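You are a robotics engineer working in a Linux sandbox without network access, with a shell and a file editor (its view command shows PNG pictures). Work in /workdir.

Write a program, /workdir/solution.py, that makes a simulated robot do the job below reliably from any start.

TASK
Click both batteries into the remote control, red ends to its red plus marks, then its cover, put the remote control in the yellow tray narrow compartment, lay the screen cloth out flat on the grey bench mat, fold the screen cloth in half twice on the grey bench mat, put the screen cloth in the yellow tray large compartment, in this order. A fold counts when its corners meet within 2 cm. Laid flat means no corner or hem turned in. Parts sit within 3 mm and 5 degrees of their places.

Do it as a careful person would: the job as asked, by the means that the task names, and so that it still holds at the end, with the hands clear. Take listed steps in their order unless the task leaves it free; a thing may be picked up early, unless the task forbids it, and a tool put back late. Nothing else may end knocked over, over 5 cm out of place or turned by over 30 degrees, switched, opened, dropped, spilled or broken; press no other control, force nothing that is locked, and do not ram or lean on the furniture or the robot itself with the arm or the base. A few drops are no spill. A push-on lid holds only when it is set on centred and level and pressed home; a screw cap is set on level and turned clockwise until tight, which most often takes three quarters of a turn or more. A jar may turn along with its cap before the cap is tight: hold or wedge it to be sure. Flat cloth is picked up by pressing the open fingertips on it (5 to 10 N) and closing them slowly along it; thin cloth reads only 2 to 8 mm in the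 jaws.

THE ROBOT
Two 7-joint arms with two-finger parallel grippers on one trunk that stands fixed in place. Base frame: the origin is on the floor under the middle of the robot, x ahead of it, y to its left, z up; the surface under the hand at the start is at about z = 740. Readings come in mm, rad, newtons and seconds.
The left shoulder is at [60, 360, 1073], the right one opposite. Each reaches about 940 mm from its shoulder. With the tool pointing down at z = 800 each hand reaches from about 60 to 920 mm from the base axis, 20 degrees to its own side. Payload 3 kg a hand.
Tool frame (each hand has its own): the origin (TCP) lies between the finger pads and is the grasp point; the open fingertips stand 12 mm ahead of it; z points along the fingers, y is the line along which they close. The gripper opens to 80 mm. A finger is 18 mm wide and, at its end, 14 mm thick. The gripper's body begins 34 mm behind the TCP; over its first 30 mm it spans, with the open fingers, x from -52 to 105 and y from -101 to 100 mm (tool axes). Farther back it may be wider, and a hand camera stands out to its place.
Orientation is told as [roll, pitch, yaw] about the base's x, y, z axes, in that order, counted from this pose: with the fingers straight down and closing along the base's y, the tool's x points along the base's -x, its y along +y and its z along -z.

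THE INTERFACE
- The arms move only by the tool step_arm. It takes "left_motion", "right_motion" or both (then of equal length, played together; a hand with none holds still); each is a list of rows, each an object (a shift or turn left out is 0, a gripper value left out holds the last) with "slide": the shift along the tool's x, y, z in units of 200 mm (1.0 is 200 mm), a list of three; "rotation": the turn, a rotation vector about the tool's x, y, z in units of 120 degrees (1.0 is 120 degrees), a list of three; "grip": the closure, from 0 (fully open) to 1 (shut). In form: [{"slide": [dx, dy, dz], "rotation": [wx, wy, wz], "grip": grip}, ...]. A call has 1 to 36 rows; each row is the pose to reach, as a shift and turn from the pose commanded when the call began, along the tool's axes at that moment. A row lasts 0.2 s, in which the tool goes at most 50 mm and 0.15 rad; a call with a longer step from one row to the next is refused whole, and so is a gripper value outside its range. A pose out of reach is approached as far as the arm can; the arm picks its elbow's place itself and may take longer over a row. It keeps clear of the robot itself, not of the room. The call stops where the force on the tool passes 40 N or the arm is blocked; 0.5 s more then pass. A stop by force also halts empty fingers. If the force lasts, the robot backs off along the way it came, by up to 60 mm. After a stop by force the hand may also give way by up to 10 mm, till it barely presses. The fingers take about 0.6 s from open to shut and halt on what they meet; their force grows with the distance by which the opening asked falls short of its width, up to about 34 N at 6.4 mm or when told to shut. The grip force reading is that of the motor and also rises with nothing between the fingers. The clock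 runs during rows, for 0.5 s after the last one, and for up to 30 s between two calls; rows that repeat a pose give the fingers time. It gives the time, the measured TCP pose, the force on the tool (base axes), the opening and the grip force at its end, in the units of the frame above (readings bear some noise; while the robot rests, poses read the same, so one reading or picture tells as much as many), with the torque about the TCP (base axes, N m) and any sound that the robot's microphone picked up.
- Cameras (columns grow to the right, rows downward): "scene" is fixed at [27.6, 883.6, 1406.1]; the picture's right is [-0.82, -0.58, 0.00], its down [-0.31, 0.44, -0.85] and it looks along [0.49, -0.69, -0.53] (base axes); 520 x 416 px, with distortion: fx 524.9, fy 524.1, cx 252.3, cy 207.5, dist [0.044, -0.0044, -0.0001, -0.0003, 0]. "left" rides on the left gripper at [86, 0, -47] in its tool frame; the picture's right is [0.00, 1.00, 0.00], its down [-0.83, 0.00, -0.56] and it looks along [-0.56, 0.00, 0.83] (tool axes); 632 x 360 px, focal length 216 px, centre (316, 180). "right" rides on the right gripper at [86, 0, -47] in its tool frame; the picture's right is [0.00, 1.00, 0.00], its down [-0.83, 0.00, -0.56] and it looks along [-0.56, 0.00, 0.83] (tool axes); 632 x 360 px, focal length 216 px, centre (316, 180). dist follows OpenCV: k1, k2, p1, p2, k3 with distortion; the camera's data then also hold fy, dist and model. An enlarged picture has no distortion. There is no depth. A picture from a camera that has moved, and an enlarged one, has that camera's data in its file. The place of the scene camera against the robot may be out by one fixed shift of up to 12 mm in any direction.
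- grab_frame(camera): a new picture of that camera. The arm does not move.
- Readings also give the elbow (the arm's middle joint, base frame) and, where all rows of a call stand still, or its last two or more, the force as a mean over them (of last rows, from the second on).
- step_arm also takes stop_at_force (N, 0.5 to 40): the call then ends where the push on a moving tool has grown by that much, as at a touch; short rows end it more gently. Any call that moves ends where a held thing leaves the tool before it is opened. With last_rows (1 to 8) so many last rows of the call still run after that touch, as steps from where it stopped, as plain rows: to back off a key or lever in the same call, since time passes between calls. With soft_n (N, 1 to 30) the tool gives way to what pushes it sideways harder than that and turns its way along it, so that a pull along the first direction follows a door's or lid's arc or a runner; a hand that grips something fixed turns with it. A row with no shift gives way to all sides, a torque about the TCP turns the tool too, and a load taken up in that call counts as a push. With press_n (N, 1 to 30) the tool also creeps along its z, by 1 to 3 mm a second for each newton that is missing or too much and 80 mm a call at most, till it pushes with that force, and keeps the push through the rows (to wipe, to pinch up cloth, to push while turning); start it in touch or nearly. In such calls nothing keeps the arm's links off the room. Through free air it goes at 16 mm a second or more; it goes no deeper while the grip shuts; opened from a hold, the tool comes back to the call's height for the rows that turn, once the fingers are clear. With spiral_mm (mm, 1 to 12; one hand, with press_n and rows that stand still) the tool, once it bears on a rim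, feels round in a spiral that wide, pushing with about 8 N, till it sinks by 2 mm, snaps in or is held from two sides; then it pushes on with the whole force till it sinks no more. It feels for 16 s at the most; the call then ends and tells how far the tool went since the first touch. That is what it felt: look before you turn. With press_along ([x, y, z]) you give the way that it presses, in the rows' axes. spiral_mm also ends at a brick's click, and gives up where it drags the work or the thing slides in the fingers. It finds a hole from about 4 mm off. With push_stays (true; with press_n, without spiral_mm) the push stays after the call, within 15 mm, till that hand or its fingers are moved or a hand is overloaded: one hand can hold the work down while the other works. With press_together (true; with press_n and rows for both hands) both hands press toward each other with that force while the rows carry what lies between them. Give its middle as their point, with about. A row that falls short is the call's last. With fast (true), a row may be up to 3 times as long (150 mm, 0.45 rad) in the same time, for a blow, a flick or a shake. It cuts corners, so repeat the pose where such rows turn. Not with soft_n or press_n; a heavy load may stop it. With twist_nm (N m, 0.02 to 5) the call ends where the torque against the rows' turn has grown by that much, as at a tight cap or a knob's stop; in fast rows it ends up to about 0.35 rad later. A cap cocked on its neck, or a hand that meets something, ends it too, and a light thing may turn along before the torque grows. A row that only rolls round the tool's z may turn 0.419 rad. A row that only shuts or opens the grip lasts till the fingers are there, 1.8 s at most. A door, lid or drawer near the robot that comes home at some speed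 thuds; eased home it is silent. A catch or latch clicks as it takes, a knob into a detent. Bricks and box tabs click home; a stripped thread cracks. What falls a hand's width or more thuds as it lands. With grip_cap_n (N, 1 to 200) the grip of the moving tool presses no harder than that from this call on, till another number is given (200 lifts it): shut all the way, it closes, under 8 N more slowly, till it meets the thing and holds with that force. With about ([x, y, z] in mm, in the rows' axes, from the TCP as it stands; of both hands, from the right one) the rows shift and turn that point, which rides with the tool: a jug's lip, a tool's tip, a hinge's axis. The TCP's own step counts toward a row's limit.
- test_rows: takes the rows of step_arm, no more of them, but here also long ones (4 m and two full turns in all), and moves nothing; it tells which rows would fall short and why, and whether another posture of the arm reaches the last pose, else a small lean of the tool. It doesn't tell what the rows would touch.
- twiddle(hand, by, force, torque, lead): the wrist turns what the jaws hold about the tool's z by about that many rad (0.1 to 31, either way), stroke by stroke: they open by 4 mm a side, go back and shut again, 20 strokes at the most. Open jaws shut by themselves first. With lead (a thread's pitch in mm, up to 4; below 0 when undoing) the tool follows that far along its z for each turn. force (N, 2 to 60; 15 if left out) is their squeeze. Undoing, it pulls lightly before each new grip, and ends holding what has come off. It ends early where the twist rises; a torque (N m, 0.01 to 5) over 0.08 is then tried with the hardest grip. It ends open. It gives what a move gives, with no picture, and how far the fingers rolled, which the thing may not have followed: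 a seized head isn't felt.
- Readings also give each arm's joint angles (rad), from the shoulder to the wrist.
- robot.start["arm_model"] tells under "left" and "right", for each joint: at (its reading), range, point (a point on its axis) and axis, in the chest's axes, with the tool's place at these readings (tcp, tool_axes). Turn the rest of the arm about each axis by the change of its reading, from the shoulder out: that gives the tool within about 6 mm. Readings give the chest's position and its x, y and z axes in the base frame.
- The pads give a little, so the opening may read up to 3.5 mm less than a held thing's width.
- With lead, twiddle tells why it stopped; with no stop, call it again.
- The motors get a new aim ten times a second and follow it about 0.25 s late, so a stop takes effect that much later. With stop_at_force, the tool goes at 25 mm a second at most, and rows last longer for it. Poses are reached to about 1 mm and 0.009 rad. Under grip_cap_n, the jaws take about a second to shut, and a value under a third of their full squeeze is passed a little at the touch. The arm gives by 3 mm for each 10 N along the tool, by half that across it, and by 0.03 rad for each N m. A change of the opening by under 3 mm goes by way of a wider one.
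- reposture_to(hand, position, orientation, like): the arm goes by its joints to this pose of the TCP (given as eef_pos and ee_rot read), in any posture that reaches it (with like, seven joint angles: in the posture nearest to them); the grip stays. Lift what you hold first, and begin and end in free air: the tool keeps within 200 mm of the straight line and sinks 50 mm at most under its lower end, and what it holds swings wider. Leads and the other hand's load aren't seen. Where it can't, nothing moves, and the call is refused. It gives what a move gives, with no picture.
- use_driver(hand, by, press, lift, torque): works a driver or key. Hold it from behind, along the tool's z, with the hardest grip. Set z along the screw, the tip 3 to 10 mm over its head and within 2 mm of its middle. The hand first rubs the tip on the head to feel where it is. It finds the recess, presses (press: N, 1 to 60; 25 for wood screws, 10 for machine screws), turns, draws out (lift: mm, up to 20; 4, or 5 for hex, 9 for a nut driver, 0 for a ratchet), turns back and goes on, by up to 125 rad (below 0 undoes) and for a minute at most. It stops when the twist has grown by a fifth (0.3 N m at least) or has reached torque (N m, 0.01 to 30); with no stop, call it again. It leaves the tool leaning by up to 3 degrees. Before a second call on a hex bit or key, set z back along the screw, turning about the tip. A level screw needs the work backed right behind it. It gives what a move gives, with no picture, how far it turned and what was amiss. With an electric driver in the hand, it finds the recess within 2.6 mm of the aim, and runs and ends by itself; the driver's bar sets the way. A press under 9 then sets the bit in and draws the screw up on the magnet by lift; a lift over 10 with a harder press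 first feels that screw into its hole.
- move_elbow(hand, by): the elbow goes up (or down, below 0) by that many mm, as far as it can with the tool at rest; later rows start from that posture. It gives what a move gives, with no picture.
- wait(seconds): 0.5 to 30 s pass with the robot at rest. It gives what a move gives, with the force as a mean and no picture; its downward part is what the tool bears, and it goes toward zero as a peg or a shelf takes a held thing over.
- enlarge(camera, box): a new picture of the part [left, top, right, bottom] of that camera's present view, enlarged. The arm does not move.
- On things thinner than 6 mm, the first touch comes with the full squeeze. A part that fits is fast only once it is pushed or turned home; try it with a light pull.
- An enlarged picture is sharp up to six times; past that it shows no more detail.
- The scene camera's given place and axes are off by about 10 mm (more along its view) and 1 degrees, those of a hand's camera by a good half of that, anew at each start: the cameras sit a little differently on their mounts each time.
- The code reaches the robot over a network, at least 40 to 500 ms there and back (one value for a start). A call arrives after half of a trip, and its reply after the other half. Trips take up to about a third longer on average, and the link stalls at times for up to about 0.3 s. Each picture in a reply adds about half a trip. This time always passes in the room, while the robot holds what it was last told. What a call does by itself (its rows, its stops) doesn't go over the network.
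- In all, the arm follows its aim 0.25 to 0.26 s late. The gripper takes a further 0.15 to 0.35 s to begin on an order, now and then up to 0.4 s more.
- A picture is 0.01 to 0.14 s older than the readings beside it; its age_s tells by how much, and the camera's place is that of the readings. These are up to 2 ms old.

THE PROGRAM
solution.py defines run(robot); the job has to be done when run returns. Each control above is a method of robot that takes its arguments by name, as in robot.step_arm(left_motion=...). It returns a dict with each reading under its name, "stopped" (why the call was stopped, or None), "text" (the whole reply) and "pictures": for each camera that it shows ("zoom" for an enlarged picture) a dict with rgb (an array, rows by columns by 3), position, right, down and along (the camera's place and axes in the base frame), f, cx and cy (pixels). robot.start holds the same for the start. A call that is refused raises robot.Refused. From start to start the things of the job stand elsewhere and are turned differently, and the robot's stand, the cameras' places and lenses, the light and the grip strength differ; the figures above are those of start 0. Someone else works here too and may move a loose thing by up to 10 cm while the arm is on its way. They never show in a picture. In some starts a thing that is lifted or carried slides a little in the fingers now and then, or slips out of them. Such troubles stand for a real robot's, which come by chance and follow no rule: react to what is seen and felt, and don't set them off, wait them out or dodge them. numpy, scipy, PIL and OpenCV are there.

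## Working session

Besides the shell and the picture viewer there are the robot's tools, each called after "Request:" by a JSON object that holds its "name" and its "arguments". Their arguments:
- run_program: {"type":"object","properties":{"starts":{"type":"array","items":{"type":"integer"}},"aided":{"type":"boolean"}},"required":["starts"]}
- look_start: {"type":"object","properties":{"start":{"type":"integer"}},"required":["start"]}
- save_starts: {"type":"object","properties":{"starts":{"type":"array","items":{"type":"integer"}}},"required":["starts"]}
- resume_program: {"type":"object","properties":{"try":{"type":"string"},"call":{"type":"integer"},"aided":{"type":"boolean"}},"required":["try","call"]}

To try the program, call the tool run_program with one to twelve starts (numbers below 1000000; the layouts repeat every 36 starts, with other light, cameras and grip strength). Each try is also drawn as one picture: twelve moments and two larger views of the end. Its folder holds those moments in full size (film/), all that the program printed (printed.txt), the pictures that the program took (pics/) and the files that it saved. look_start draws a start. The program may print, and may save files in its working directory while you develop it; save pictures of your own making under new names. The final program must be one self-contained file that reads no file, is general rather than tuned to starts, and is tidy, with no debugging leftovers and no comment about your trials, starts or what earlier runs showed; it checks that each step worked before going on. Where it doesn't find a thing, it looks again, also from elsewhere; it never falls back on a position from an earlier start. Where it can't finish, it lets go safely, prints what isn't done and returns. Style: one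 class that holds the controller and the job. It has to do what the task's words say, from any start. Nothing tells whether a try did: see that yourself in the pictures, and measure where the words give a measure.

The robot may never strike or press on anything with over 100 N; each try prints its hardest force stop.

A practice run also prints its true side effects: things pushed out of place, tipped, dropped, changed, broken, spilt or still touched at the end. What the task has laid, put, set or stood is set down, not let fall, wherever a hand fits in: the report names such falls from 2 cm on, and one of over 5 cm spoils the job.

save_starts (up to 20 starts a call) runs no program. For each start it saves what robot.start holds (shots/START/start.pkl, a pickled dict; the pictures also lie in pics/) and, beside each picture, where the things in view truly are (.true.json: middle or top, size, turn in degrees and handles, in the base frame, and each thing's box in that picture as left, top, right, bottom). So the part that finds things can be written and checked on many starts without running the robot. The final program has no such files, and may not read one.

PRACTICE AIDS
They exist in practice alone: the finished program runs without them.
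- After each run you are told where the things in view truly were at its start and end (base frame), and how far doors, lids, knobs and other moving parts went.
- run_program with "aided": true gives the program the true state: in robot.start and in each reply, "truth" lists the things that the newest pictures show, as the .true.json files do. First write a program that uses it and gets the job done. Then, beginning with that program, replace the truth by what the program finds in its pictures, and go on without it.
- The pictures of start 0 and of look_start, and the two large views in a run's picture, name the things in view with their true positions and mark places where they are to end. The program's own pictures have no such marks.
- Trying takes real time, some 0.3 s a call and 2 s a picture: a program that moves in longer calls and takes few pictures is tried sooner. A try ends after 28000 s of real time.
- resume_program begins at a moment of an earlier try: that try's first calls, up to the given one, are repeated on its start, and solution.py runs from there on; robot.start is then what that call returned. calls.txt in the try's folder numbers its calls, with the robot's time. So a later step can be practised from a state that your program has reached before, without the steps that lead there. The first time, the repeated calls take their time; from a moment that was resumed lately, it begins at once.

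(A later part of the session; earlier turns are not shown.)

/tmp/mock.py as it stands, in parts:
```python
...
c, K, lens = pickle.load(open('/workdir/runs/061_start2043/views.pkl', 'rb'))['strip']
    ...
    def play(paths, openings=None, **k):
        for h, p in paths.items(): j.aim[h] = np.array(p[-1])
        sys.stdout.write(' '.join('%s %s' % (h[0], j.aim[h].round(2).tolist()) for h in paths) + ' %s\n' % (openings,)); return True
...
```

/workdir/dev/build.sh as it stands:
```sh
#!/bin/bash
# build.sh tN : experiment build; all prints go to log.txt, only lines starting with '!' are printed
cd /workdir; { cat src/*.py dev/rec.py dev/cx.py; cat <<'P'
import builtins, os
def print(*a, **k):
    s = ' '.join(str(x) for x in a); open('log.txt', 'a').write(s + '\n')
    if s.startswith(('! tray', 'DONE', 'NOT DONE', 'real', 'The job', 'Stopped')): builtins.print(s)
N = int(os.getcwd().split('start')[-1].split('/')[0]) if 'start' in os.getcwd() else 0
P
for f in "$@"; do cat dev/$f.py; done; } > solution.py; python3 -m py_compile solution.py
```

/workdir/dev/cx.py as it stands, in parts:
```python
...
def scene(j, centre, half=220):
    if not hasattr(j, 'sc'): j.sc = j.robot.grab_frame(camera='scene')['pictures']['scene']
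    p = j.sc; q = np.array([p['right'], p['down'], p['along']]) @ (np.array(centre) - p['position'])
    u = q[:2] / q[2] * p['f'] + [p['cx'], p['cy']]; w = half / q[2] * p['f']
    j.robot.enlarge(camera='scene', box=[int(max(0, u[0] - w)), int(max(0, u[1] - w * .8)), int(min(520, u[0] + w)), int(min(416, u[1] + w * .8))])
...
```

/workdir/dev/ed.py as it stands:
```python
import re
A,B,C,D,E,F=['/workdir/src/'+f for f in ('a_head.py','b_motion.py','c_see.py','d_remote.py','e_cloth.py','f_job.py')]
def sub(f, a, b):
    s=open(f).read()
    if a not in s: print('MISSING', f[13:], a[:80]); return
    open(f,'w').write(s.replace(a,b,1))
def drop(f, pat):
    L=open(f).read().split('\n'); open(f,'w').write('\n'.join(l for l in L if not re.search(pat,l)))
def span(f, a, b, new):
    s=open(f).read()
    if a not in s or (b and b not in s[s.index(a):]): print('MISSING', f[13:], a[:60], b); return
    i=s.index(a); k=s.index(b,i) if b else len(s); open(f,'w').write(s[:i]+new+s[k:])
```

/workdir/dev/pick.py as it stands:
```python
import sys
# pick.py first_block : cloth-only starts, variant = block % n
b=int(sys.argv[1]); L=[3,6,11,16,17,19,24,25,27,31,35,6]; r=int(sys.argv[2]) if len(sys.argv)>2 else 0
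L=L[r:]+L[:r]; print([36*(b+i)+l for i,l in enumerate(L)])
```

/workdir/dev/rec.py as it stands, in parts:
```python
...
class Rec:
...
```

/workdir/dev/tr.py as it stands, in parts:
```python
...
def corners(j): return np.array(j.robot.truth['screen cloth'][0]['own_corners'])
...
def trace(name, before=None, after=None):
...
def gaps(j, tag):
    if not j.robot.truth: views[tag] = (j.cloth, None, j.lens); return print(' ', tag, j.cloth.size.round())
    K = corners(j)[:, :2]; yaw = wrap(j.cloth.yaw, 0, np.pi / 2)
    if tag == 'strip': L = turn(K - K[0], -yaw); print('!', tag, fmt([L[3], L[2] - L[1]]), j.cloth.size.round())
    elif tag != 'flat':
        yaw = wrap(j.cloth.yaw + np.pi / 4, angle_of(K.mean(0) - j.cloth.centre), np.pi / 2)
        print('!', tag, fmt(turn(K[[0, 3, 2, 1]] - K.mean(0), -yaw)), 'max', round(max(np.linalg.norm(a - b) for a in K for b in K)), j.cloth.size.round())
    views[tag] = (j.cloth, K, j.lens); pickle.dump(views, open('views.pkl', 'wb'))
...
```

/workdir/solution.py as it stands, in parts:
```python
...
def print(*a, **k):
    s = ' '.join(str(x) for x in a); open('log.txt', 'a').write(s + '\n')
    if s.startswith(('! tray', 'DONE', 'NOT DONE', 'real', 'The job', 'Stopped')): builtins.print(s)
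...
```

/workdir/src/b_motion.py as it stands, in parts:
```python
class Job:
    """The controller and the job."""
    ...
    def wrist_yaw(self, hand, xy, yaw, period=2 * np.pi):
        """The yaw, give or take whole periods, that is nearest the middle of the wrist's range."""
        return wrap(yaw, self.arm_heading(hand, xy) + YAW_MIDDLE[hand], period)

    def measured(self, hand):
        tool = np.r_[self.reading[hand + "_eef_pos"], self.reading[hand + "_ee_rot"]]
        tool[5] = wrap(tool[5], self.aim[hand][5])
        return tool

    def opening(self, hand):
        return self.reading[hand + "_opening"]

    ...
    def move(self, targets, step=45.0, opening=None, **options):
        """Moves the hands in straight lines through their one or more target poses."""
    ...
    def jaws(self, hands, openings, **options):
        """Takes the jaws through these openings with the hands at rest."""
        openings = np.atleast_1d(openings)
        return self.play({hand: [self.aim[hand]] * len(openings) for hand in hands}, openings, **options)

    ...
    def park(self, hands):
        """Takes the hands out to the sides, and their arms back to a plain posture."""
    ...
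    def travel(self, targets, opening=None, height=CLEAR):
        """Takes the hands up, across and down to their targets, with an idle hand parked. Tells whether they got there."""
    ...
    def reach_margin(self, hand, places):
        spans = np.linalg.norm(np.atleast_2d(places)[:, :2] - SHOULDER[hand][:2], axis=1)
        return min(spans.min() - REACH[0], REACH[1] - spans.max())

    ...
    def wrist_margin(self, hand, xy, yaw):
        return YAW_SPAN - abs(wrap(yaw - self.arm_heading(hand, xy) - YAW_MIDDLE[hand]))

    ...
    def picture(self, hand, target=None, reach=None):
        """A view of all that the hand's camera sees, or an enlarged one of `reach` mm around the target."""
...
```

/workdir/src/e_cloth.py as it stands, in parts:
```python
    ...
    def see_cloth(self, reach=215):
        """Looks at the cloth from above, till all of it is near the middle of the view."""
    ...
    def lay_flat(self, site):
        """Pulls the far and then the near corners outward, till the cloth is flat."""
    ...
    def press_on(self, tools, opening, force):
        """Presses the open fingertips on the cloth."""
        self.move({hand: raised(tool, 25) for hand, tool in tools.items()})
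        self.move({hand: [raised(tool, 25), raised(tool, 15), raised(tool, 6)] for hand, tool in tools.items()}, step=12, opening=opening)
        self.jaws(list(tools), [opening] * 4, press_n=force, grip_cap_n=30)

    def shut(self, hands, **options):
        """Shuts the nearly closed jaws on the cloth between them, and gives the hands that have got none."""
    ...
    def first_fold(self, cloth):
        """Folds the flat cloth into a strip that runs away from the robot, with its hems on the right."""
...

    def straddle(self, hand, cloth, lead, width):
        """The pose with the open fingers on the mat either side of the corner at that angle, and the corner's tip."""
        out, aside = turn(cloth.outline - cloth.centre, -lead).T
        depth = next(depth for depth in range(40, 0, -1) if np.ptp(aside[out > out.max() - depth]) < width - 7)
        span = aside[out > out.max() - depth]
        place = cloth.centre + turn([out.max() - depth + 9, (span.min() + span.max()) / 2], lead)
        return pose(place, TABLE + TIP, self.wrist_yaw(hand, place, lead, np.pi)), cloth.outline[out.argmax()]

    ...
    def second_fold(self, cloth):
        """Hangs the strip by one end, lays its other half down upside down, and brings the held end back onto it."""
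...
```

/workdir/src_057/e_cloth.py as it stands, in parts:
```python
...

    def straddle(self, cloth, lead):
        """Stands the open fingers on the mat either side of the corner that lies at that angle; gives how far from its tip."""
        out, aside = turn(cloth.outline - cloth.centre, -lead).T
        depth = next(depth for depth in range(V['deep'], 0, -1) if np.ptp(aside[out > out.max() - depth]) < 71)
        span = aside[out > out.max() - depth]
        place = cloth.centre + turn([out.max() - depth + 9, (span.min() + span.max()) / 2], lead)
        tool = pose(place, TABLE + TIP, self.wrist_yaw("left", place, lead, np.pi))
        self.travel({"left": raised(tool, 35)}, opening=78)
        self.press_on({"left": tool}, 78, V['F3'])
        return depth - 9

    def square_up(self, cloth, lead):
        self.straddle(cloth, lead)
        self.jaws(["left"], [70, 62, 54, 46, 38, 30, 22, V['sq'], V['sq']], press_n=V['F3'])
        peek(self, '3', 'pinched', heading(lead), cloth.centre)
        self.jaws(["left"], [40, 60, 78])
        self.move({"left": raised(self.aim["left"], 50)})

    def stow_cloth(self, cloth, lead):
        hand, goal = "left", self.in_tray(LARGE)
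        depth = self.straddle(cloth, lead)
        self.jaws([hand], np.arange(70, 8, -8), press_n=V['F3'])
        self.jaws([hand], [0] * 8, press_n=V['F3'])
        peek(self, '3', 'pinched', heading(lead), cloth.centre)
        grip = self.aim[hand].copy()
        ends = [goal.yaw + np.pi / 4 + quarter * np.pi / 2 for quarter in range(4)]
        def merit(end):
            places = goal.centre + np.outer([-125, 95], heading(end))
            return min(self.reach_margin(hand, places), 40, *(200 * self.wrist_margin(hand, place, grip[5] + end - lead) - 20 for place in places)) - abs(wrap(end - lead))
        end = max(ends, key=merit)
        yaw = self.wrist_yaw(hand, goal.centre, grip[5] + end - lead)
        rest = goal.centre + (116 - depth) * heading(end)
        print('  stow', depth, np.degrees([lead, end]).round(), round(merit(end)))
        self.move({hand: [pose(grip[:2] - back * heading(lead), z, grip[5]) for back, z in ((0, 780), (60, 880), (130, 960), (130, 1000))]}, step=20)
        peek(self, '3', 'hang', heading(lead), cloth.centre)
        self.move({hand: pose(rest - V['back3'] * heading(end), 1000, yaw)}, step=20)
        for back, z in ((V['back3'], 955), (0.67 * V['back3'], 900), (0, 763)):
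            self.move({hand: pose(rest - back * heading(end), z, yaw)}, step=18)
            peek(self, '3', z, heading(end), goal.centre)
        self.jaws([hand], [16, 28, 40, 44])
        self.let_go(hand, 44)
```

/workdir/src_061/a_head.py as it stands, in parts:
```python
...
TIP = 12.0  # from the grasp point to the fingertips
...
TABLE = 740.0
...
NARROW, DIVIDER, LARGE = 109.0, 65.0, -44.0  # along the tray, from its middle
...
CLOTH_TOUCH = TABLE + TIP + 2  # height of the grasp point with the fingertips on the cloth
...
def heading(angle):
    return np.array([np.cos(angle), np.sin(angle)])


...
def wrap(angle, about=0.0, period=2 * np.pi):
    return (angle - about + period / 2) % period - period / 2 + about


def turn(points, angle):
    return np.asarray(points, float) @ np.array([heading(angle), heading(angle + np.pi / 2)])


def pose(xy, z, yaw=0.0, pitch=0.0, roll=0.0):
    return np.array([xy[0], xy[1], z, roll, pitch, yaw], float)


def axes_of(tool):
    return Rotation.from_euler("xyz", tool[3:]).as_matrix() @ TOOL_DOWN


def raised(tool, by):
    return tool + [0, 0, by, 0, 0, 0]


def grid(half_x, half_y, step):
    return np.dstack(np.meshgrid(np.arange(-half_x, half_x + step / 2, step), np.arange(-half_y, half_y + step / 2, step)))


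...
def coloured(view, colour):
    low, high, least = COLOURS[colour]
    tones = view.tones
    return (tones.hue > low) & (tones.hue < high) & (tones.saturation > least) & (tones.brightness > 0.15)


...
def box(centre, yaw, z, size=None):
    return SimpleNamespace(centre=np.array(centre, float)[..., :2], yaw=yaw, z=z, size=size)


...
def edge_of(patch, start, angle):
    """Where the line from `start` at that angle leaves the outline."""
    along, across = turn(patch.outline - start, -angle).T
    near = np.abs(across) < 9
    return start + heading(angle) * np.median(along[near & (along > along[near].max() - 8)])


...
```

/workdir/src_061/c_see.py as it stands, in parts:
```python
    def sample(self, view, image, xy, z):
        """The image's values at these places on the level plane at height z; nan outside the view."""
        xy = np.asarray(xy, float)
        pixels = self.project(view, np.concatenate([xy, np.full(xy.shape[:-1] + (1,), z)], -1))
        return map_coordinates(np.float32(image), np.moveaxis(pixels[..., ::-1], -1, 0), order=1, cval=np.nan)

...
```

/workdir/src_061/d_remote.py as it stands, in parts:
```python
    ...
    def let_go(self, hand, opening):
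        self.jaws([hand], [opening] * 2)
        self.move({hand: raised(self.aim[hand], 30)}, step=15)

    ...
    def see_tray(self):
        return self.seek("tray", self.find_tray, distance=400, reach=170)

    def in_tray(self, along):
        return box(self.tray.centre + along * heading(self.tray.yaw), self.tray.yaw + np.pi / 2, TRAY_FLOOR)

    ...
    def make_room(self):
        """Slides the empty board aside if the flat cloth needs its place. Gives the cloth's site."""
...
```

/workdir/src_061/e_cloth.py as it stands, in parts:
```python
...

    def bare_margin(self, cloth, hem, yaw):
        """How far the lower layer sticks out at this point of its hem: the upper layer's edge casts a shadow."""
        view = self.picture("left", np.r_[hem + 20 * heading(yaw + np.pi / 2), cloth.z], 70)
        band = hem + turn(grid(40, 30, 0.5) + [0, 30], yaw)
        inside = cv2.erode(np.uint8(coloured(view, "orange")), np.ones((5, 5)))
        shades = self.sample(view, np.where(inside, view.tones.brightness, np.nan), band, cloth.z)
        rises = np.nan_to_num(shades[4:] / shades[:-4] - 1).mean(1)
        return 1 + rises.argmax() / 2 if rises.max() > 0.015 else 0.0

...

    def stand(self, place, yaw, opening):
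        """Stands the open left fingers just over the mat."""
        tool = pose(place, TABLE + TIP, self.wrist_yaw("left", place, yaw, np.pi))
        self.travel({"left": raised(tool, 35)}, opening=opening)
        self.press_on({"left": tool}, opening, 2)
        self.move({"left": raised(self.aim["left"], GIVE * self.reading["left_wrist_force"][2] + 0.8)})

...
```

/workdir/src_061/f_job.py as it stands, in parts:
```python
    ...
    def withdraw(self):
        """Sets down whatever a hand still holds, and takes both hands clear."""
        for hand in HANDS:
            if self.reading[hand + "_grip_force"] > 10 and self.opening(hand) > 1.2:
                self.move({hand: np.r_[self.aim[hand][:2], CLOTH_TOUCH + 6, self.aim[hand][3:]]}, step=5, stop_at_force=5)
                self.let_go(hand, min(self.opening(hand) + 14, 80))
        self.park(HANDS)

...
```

```bash
cd /workdir && mkdir -p src_064 && cp src/*.py src_064/
cat > /tmp/e.py <<'P'
exec(open('/workdir/dev/ed.py').read())
old=open('/workdir/src_061/e_cloth.py').read()
a=old[old.index('    def bare_margin'):old.index('    def stand(')]
span(E,'    def straddle(',None, a+'''    def straddle(self, cloth, lead):
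        """Where the open fingers stand either side of the corner at that angle, and how far that is from its tip."""
        out, aside = turn(cloth.outline - cloth.centre, -lead).T
        depth = next(depth for depth in range(40, 0, -1) if np.ptp(aside[out > out.max() - depth]) < 71)
        span = aside[out > out.max() - depth]
        return cloth.centre + turn([out.max() - depth + 9, (span.min() + span.max()) / 2], lead), depth - 9

    def stand(self, hand, tool):
        """Stands both open fingers on the mat."""
        self.press_on({hand: tool}, 78, V["force"])
        for _ in range(4 * V["level"]):
            lever = 1000 * heading(tool[5]) @ self.reading[hand + "_moment"][:2] / V["force"]
            if abs(lever) < 22:
                break
            self.play({hand: [self.aim[hand] + [0, 0, 0, 0.005 * np.sign(lever), 0, 0]] * 4}, press_n=V["force"])

    def clamp(self, hand):
        """Closes the fingers along the mat on all layers of the corner between them. Tells whether they hold."""
        for width in range(70, 8, -8):
            if self.opening(hand) > width + 3 and self.jaws([hand], np.arange(width, 8, -8), press_n=V["force"]):
                break
        return not self.shut([hand], press_n=V["force"])

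    def left_behind(self, hand, tip, lead):
        """How much of a layer still lies on the mat where the lifted corner was."""
        view = self.picture(hand)
        area = tip + turn(grid(25, 40, 1.0) - [10, 0], lead)
        return (self.sample(view, coloured(view, "orange"), area, TABLE) > 0.5).sum()

    def relay(self, hand, lead, rest, end):
        """Hangs the cloth by the held corner, and lays it down with the grip at `rest` and that corner toward `end`."""
        grip = self.aim[hand].copy()
        yaw = self.wrist_yaw(hand, rest, grip[5] + end - lead)
        self.move({hand: [pose(grip[:2] - back * heading(lead), z, grip[5]) for back, z in ((0, 780), (25, 820))]}, step=20)
        self.peek("lift", hand, lead, self.left_behind(hand, grip[:2] + 30 * heading(lead), lead))
        self.move({hand: [pose(grip[:2] - back * heading(lead), z, grip[5]) for back, z in ((50, 880), (70, 935))]}, step=20)
        self.move({hand: [pose(rest - back * heading(end), z, yaw) for back, z in ((70, 935), (70, 870), (0, 763))]}, step=18)
        self.peek("laid", hand, end)
        self.jaws([hand], [16, 28, 40, 44])
        self.let_go(hand, 44)

    def square_up(self, cloth, lead, centre):
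        """Holds the closed corner down, pushes the four loose ones level, and lays the cloth anew by them."""
        place, depth = self.straddle(cloth, lead)
        closed = edge_of(cloth, cloth.centre, lead + np.pi) + 30 * heading(lead)
        tools = {"left": pose(closed, CLOTH_TOUCH, lead), "right": pose(place, TABLE + TIP, lead + np.pi)}
        self.travel({hand: raised(tool, 40) for hand, tool in tools.items()}, opening=78)
        self.press_on({"left": tools["left"]}, 10, 4)
        self.stand("right", tools["right"])
        self.peek("stand", "right", lead)
        self.move({"right": self.aim["right"] - np.r_[V["push"] * heading(lead), 0, 0, 0, 0]}, step=5, press_n=V["force"])
        self.peek("push", "right", lead)
        self.clamp("right")
        self.peek("clamp", "right", lead)
        self.move({"left": [raised(self.aim["left"], 40), pose(closed - 120 * heading(lead), 900, lead)]})
        self.park(["left"])
        self.relay("right", lead, centre + (113 - depth) * heading(lead), lead)
        self.cloth = box(centre, lead + np.pi / 4, TABLE)

    def carry_cloth(self, cloth, lead):
        """Clamps the four loose corners together, and lays the cloth along a diagonal of the large compartment."""
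        def merit(end):
            places = goal.centre + np.outer([20, 95], heading(end))
            wrist = min(self.wrist_margin(hand, place, grip[5] + end - lead) for place in places)
            return min(self.reach_margin(hand, places), 200 * wrist - 20, 40) - abs(wrap(end - lead))

        hand, goal = "left", self.in_tray(LARGE)
        place, depth = self.straddle(cloth, lead)
        grip = pose(place, TABLE + TIP, self.wrist_yaw(hand, place, lead, np.pi))
        self.travel({hand: raised(grip, 35)}, opening=78)
        self.stand(hand, grip)
        self.peek("stand", hand, lead)
        self.clamp(hand)
        end = max(goal.yaw + np.pi / 4 + np.arange(4) * np.pi / 2, key=merit)
        self.relay(hand, lead, goal.centre + (113 - depth) * heading(end), end)
        self.cloth = goal

    def fold_cloth(self):
        site = self.make_room()
        self.first_fold(self.lay_flat(site))
        strip = self.see_cloth()
        self.second_fold(strip)
        self.lead = wrap(strip.yaw, 0, np.pi) - np.pi / 4
        for cycle in range(2):
            V["force"] = V["forces"][cycle]
            cloth = self.see_cloth(140)
            self.square_up(cloth, wrap(cloth.yaw + np.pi / 4, self.lead, np.pi / 2), site.centre)

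    def stow_cloth(self):
        self.see_tray()
        cloth = self.see_cloth(140)
        self.carry_cloth(cloth, wrap(cloth.yaw + np.pi / 4, self.lead, np.pi / 2))
        self.see_cloth(140)
''')
P
python3 /tmp/e.py
cat > dev/v1.py <<'P'
v = N // 36 % 12
V = dict(txt=0, bias=[2, 6, 10][v % 3], level=v // 3 % 2, forces=[(2, 5), (5, 2)][v // 6], push=28)
def peek(j, tag, h, lead, *more):
    r = j.reading; t = j.measured(h); A = axes_of(t); F = r[h + '_wrist_force'][2]
    info = 'tilt%.1f F%.0f lever%.0f z%.1f' % (78 * A[2, 1], F, 1000 * heading(t[5]) @ r[h + '_moment'][:2] / max(F, 1), t[2]) if tag in ('stand', 'push') else ''
    scene(j, np.r_[t[:2] - 70 * heading(lead), 770], 170); K = corners(j)[[0, 3, 2, 1]]
    print('  peek', len(j.robot.log) - 1, tag, ' '.join('(%d %d %d)' % tuple(k) for k in np.round(np.c_[turn(K[:, :2] - t[:2], -lead), K[:, 2] - 740])), info, *more)
Job.peek = peek
trace('square_up', before=lambda j, *a: gaps(j, 'q'))
def run(robot):
    j = Job(Rec(robot)); print('V', V)
    for step in (j.survey, j.fold_cloth, j.stow_cloth):
        try: step()
        except Unfinished as e: print('NOT DONE', e)
    j.withdraw()
P
dev/build.sh tr v1; python3 dev/pick.py 96; grep -n "def sample" -A8 src/c_see.py; grep -n "def let_go" -A8 src/d_remote.py; cat /tmp/mock.py | head -40
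```

```text
[3459, 3498, 3539, 3580, 3617, 3655, 3696, 3733, 3771, 3811, 3851, 3858]
2:    def sample(self, view, image, xy, z):
3-        """The image's values at these places on the level plane at height z; nan outside the view."""
4-        xy = np.asarray(xy, float)
5-        pixels = self.project(view, np.concatenate([xy, np.full(xy.shape[:-1] + (1,), z)], -1))
6-        return map_coordinates(np.float32(image), np.moveaxis(pixels[..., ::-1], -1, 0), order=1, cval=np.nan)
7-
8-    def patches(self, view, mask, z, least):
9-        """The mask's whole patches of at least that area, as boxes on the level plane at height z, largest first."""
10-        contours, family = cv2.findContours(np.uint8(mask), cv2.RETR_CCOMP, cv2.CHAIN_APPROX_NONE)
95:    def let_go(self, hand, opening):
96-        self.jaws([hand], [opening] * 2)
97-        self.move({hand: raised(self.aim[hand], 30)}, step=15)
98-
99-    def set_down(self, hand, tool, height, width):
100-        if self.carry(hand, tool, height, width) or self.holds(hand, width):
101-            self.lower(hand, np.r_[self.aim[hand][:2], tool[2], self.aim[hand][3:]], 12, 14)
102-        self.let_go(hand, width + 6)
103-
import os, sys
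os.makedirs('/tmp/mk', exist_ok=True); os.chdir('/tmp/mk')
exec(open('/workdir/solution.py').read())
st = pickle.load(open('/workdir/shots/0/start.pkl', 'rb'))
c, K, lens = pickle.load(open('/workdir/runs/061_start2043/views.pkl', 'rb'))['strip']
for e in (1, -1):
    V['end'] = e
    j = Job(SimpleNamespace(start=st, log=[0], truth={})); j.lens = lens; j.cloth = c; j.reading = dict(st)
    def play(paths, openings=None, **k):
        for h, p in paths.items(): j.aim[h] = np.array(p[-1])
        sys.stdout.write(' '.join('%s %s' % (h[0], j.aim[h].round(2).tolist()) for h in paths) + ' %s\n' % (openings,)); return True
    j.play = play; j.park = lambda h: None; j.peek = lambda *a: None; j.shut = lambda *a, **k: []
    j.corner_below = lambda h, n, l: n
    sys.stdout.write(str(K.round()) + '\n'); j.second_fold(c)
```

```bash
cd /workdir && cat > /tmp/e.py <<'P'
exec(open('/workdir/dev/ed.py').read())
sub(E,'''        self.press_on({"left": tools["left"]}, 10, 4)
''','''        self.jaws(["left"], [0] * 2)
        self.press_on({"left": tools["left"]}, 0, 4)
''')
P
python3 /tmp/e.py; dev/build.sh tr v1
```

```text
(no output)
```

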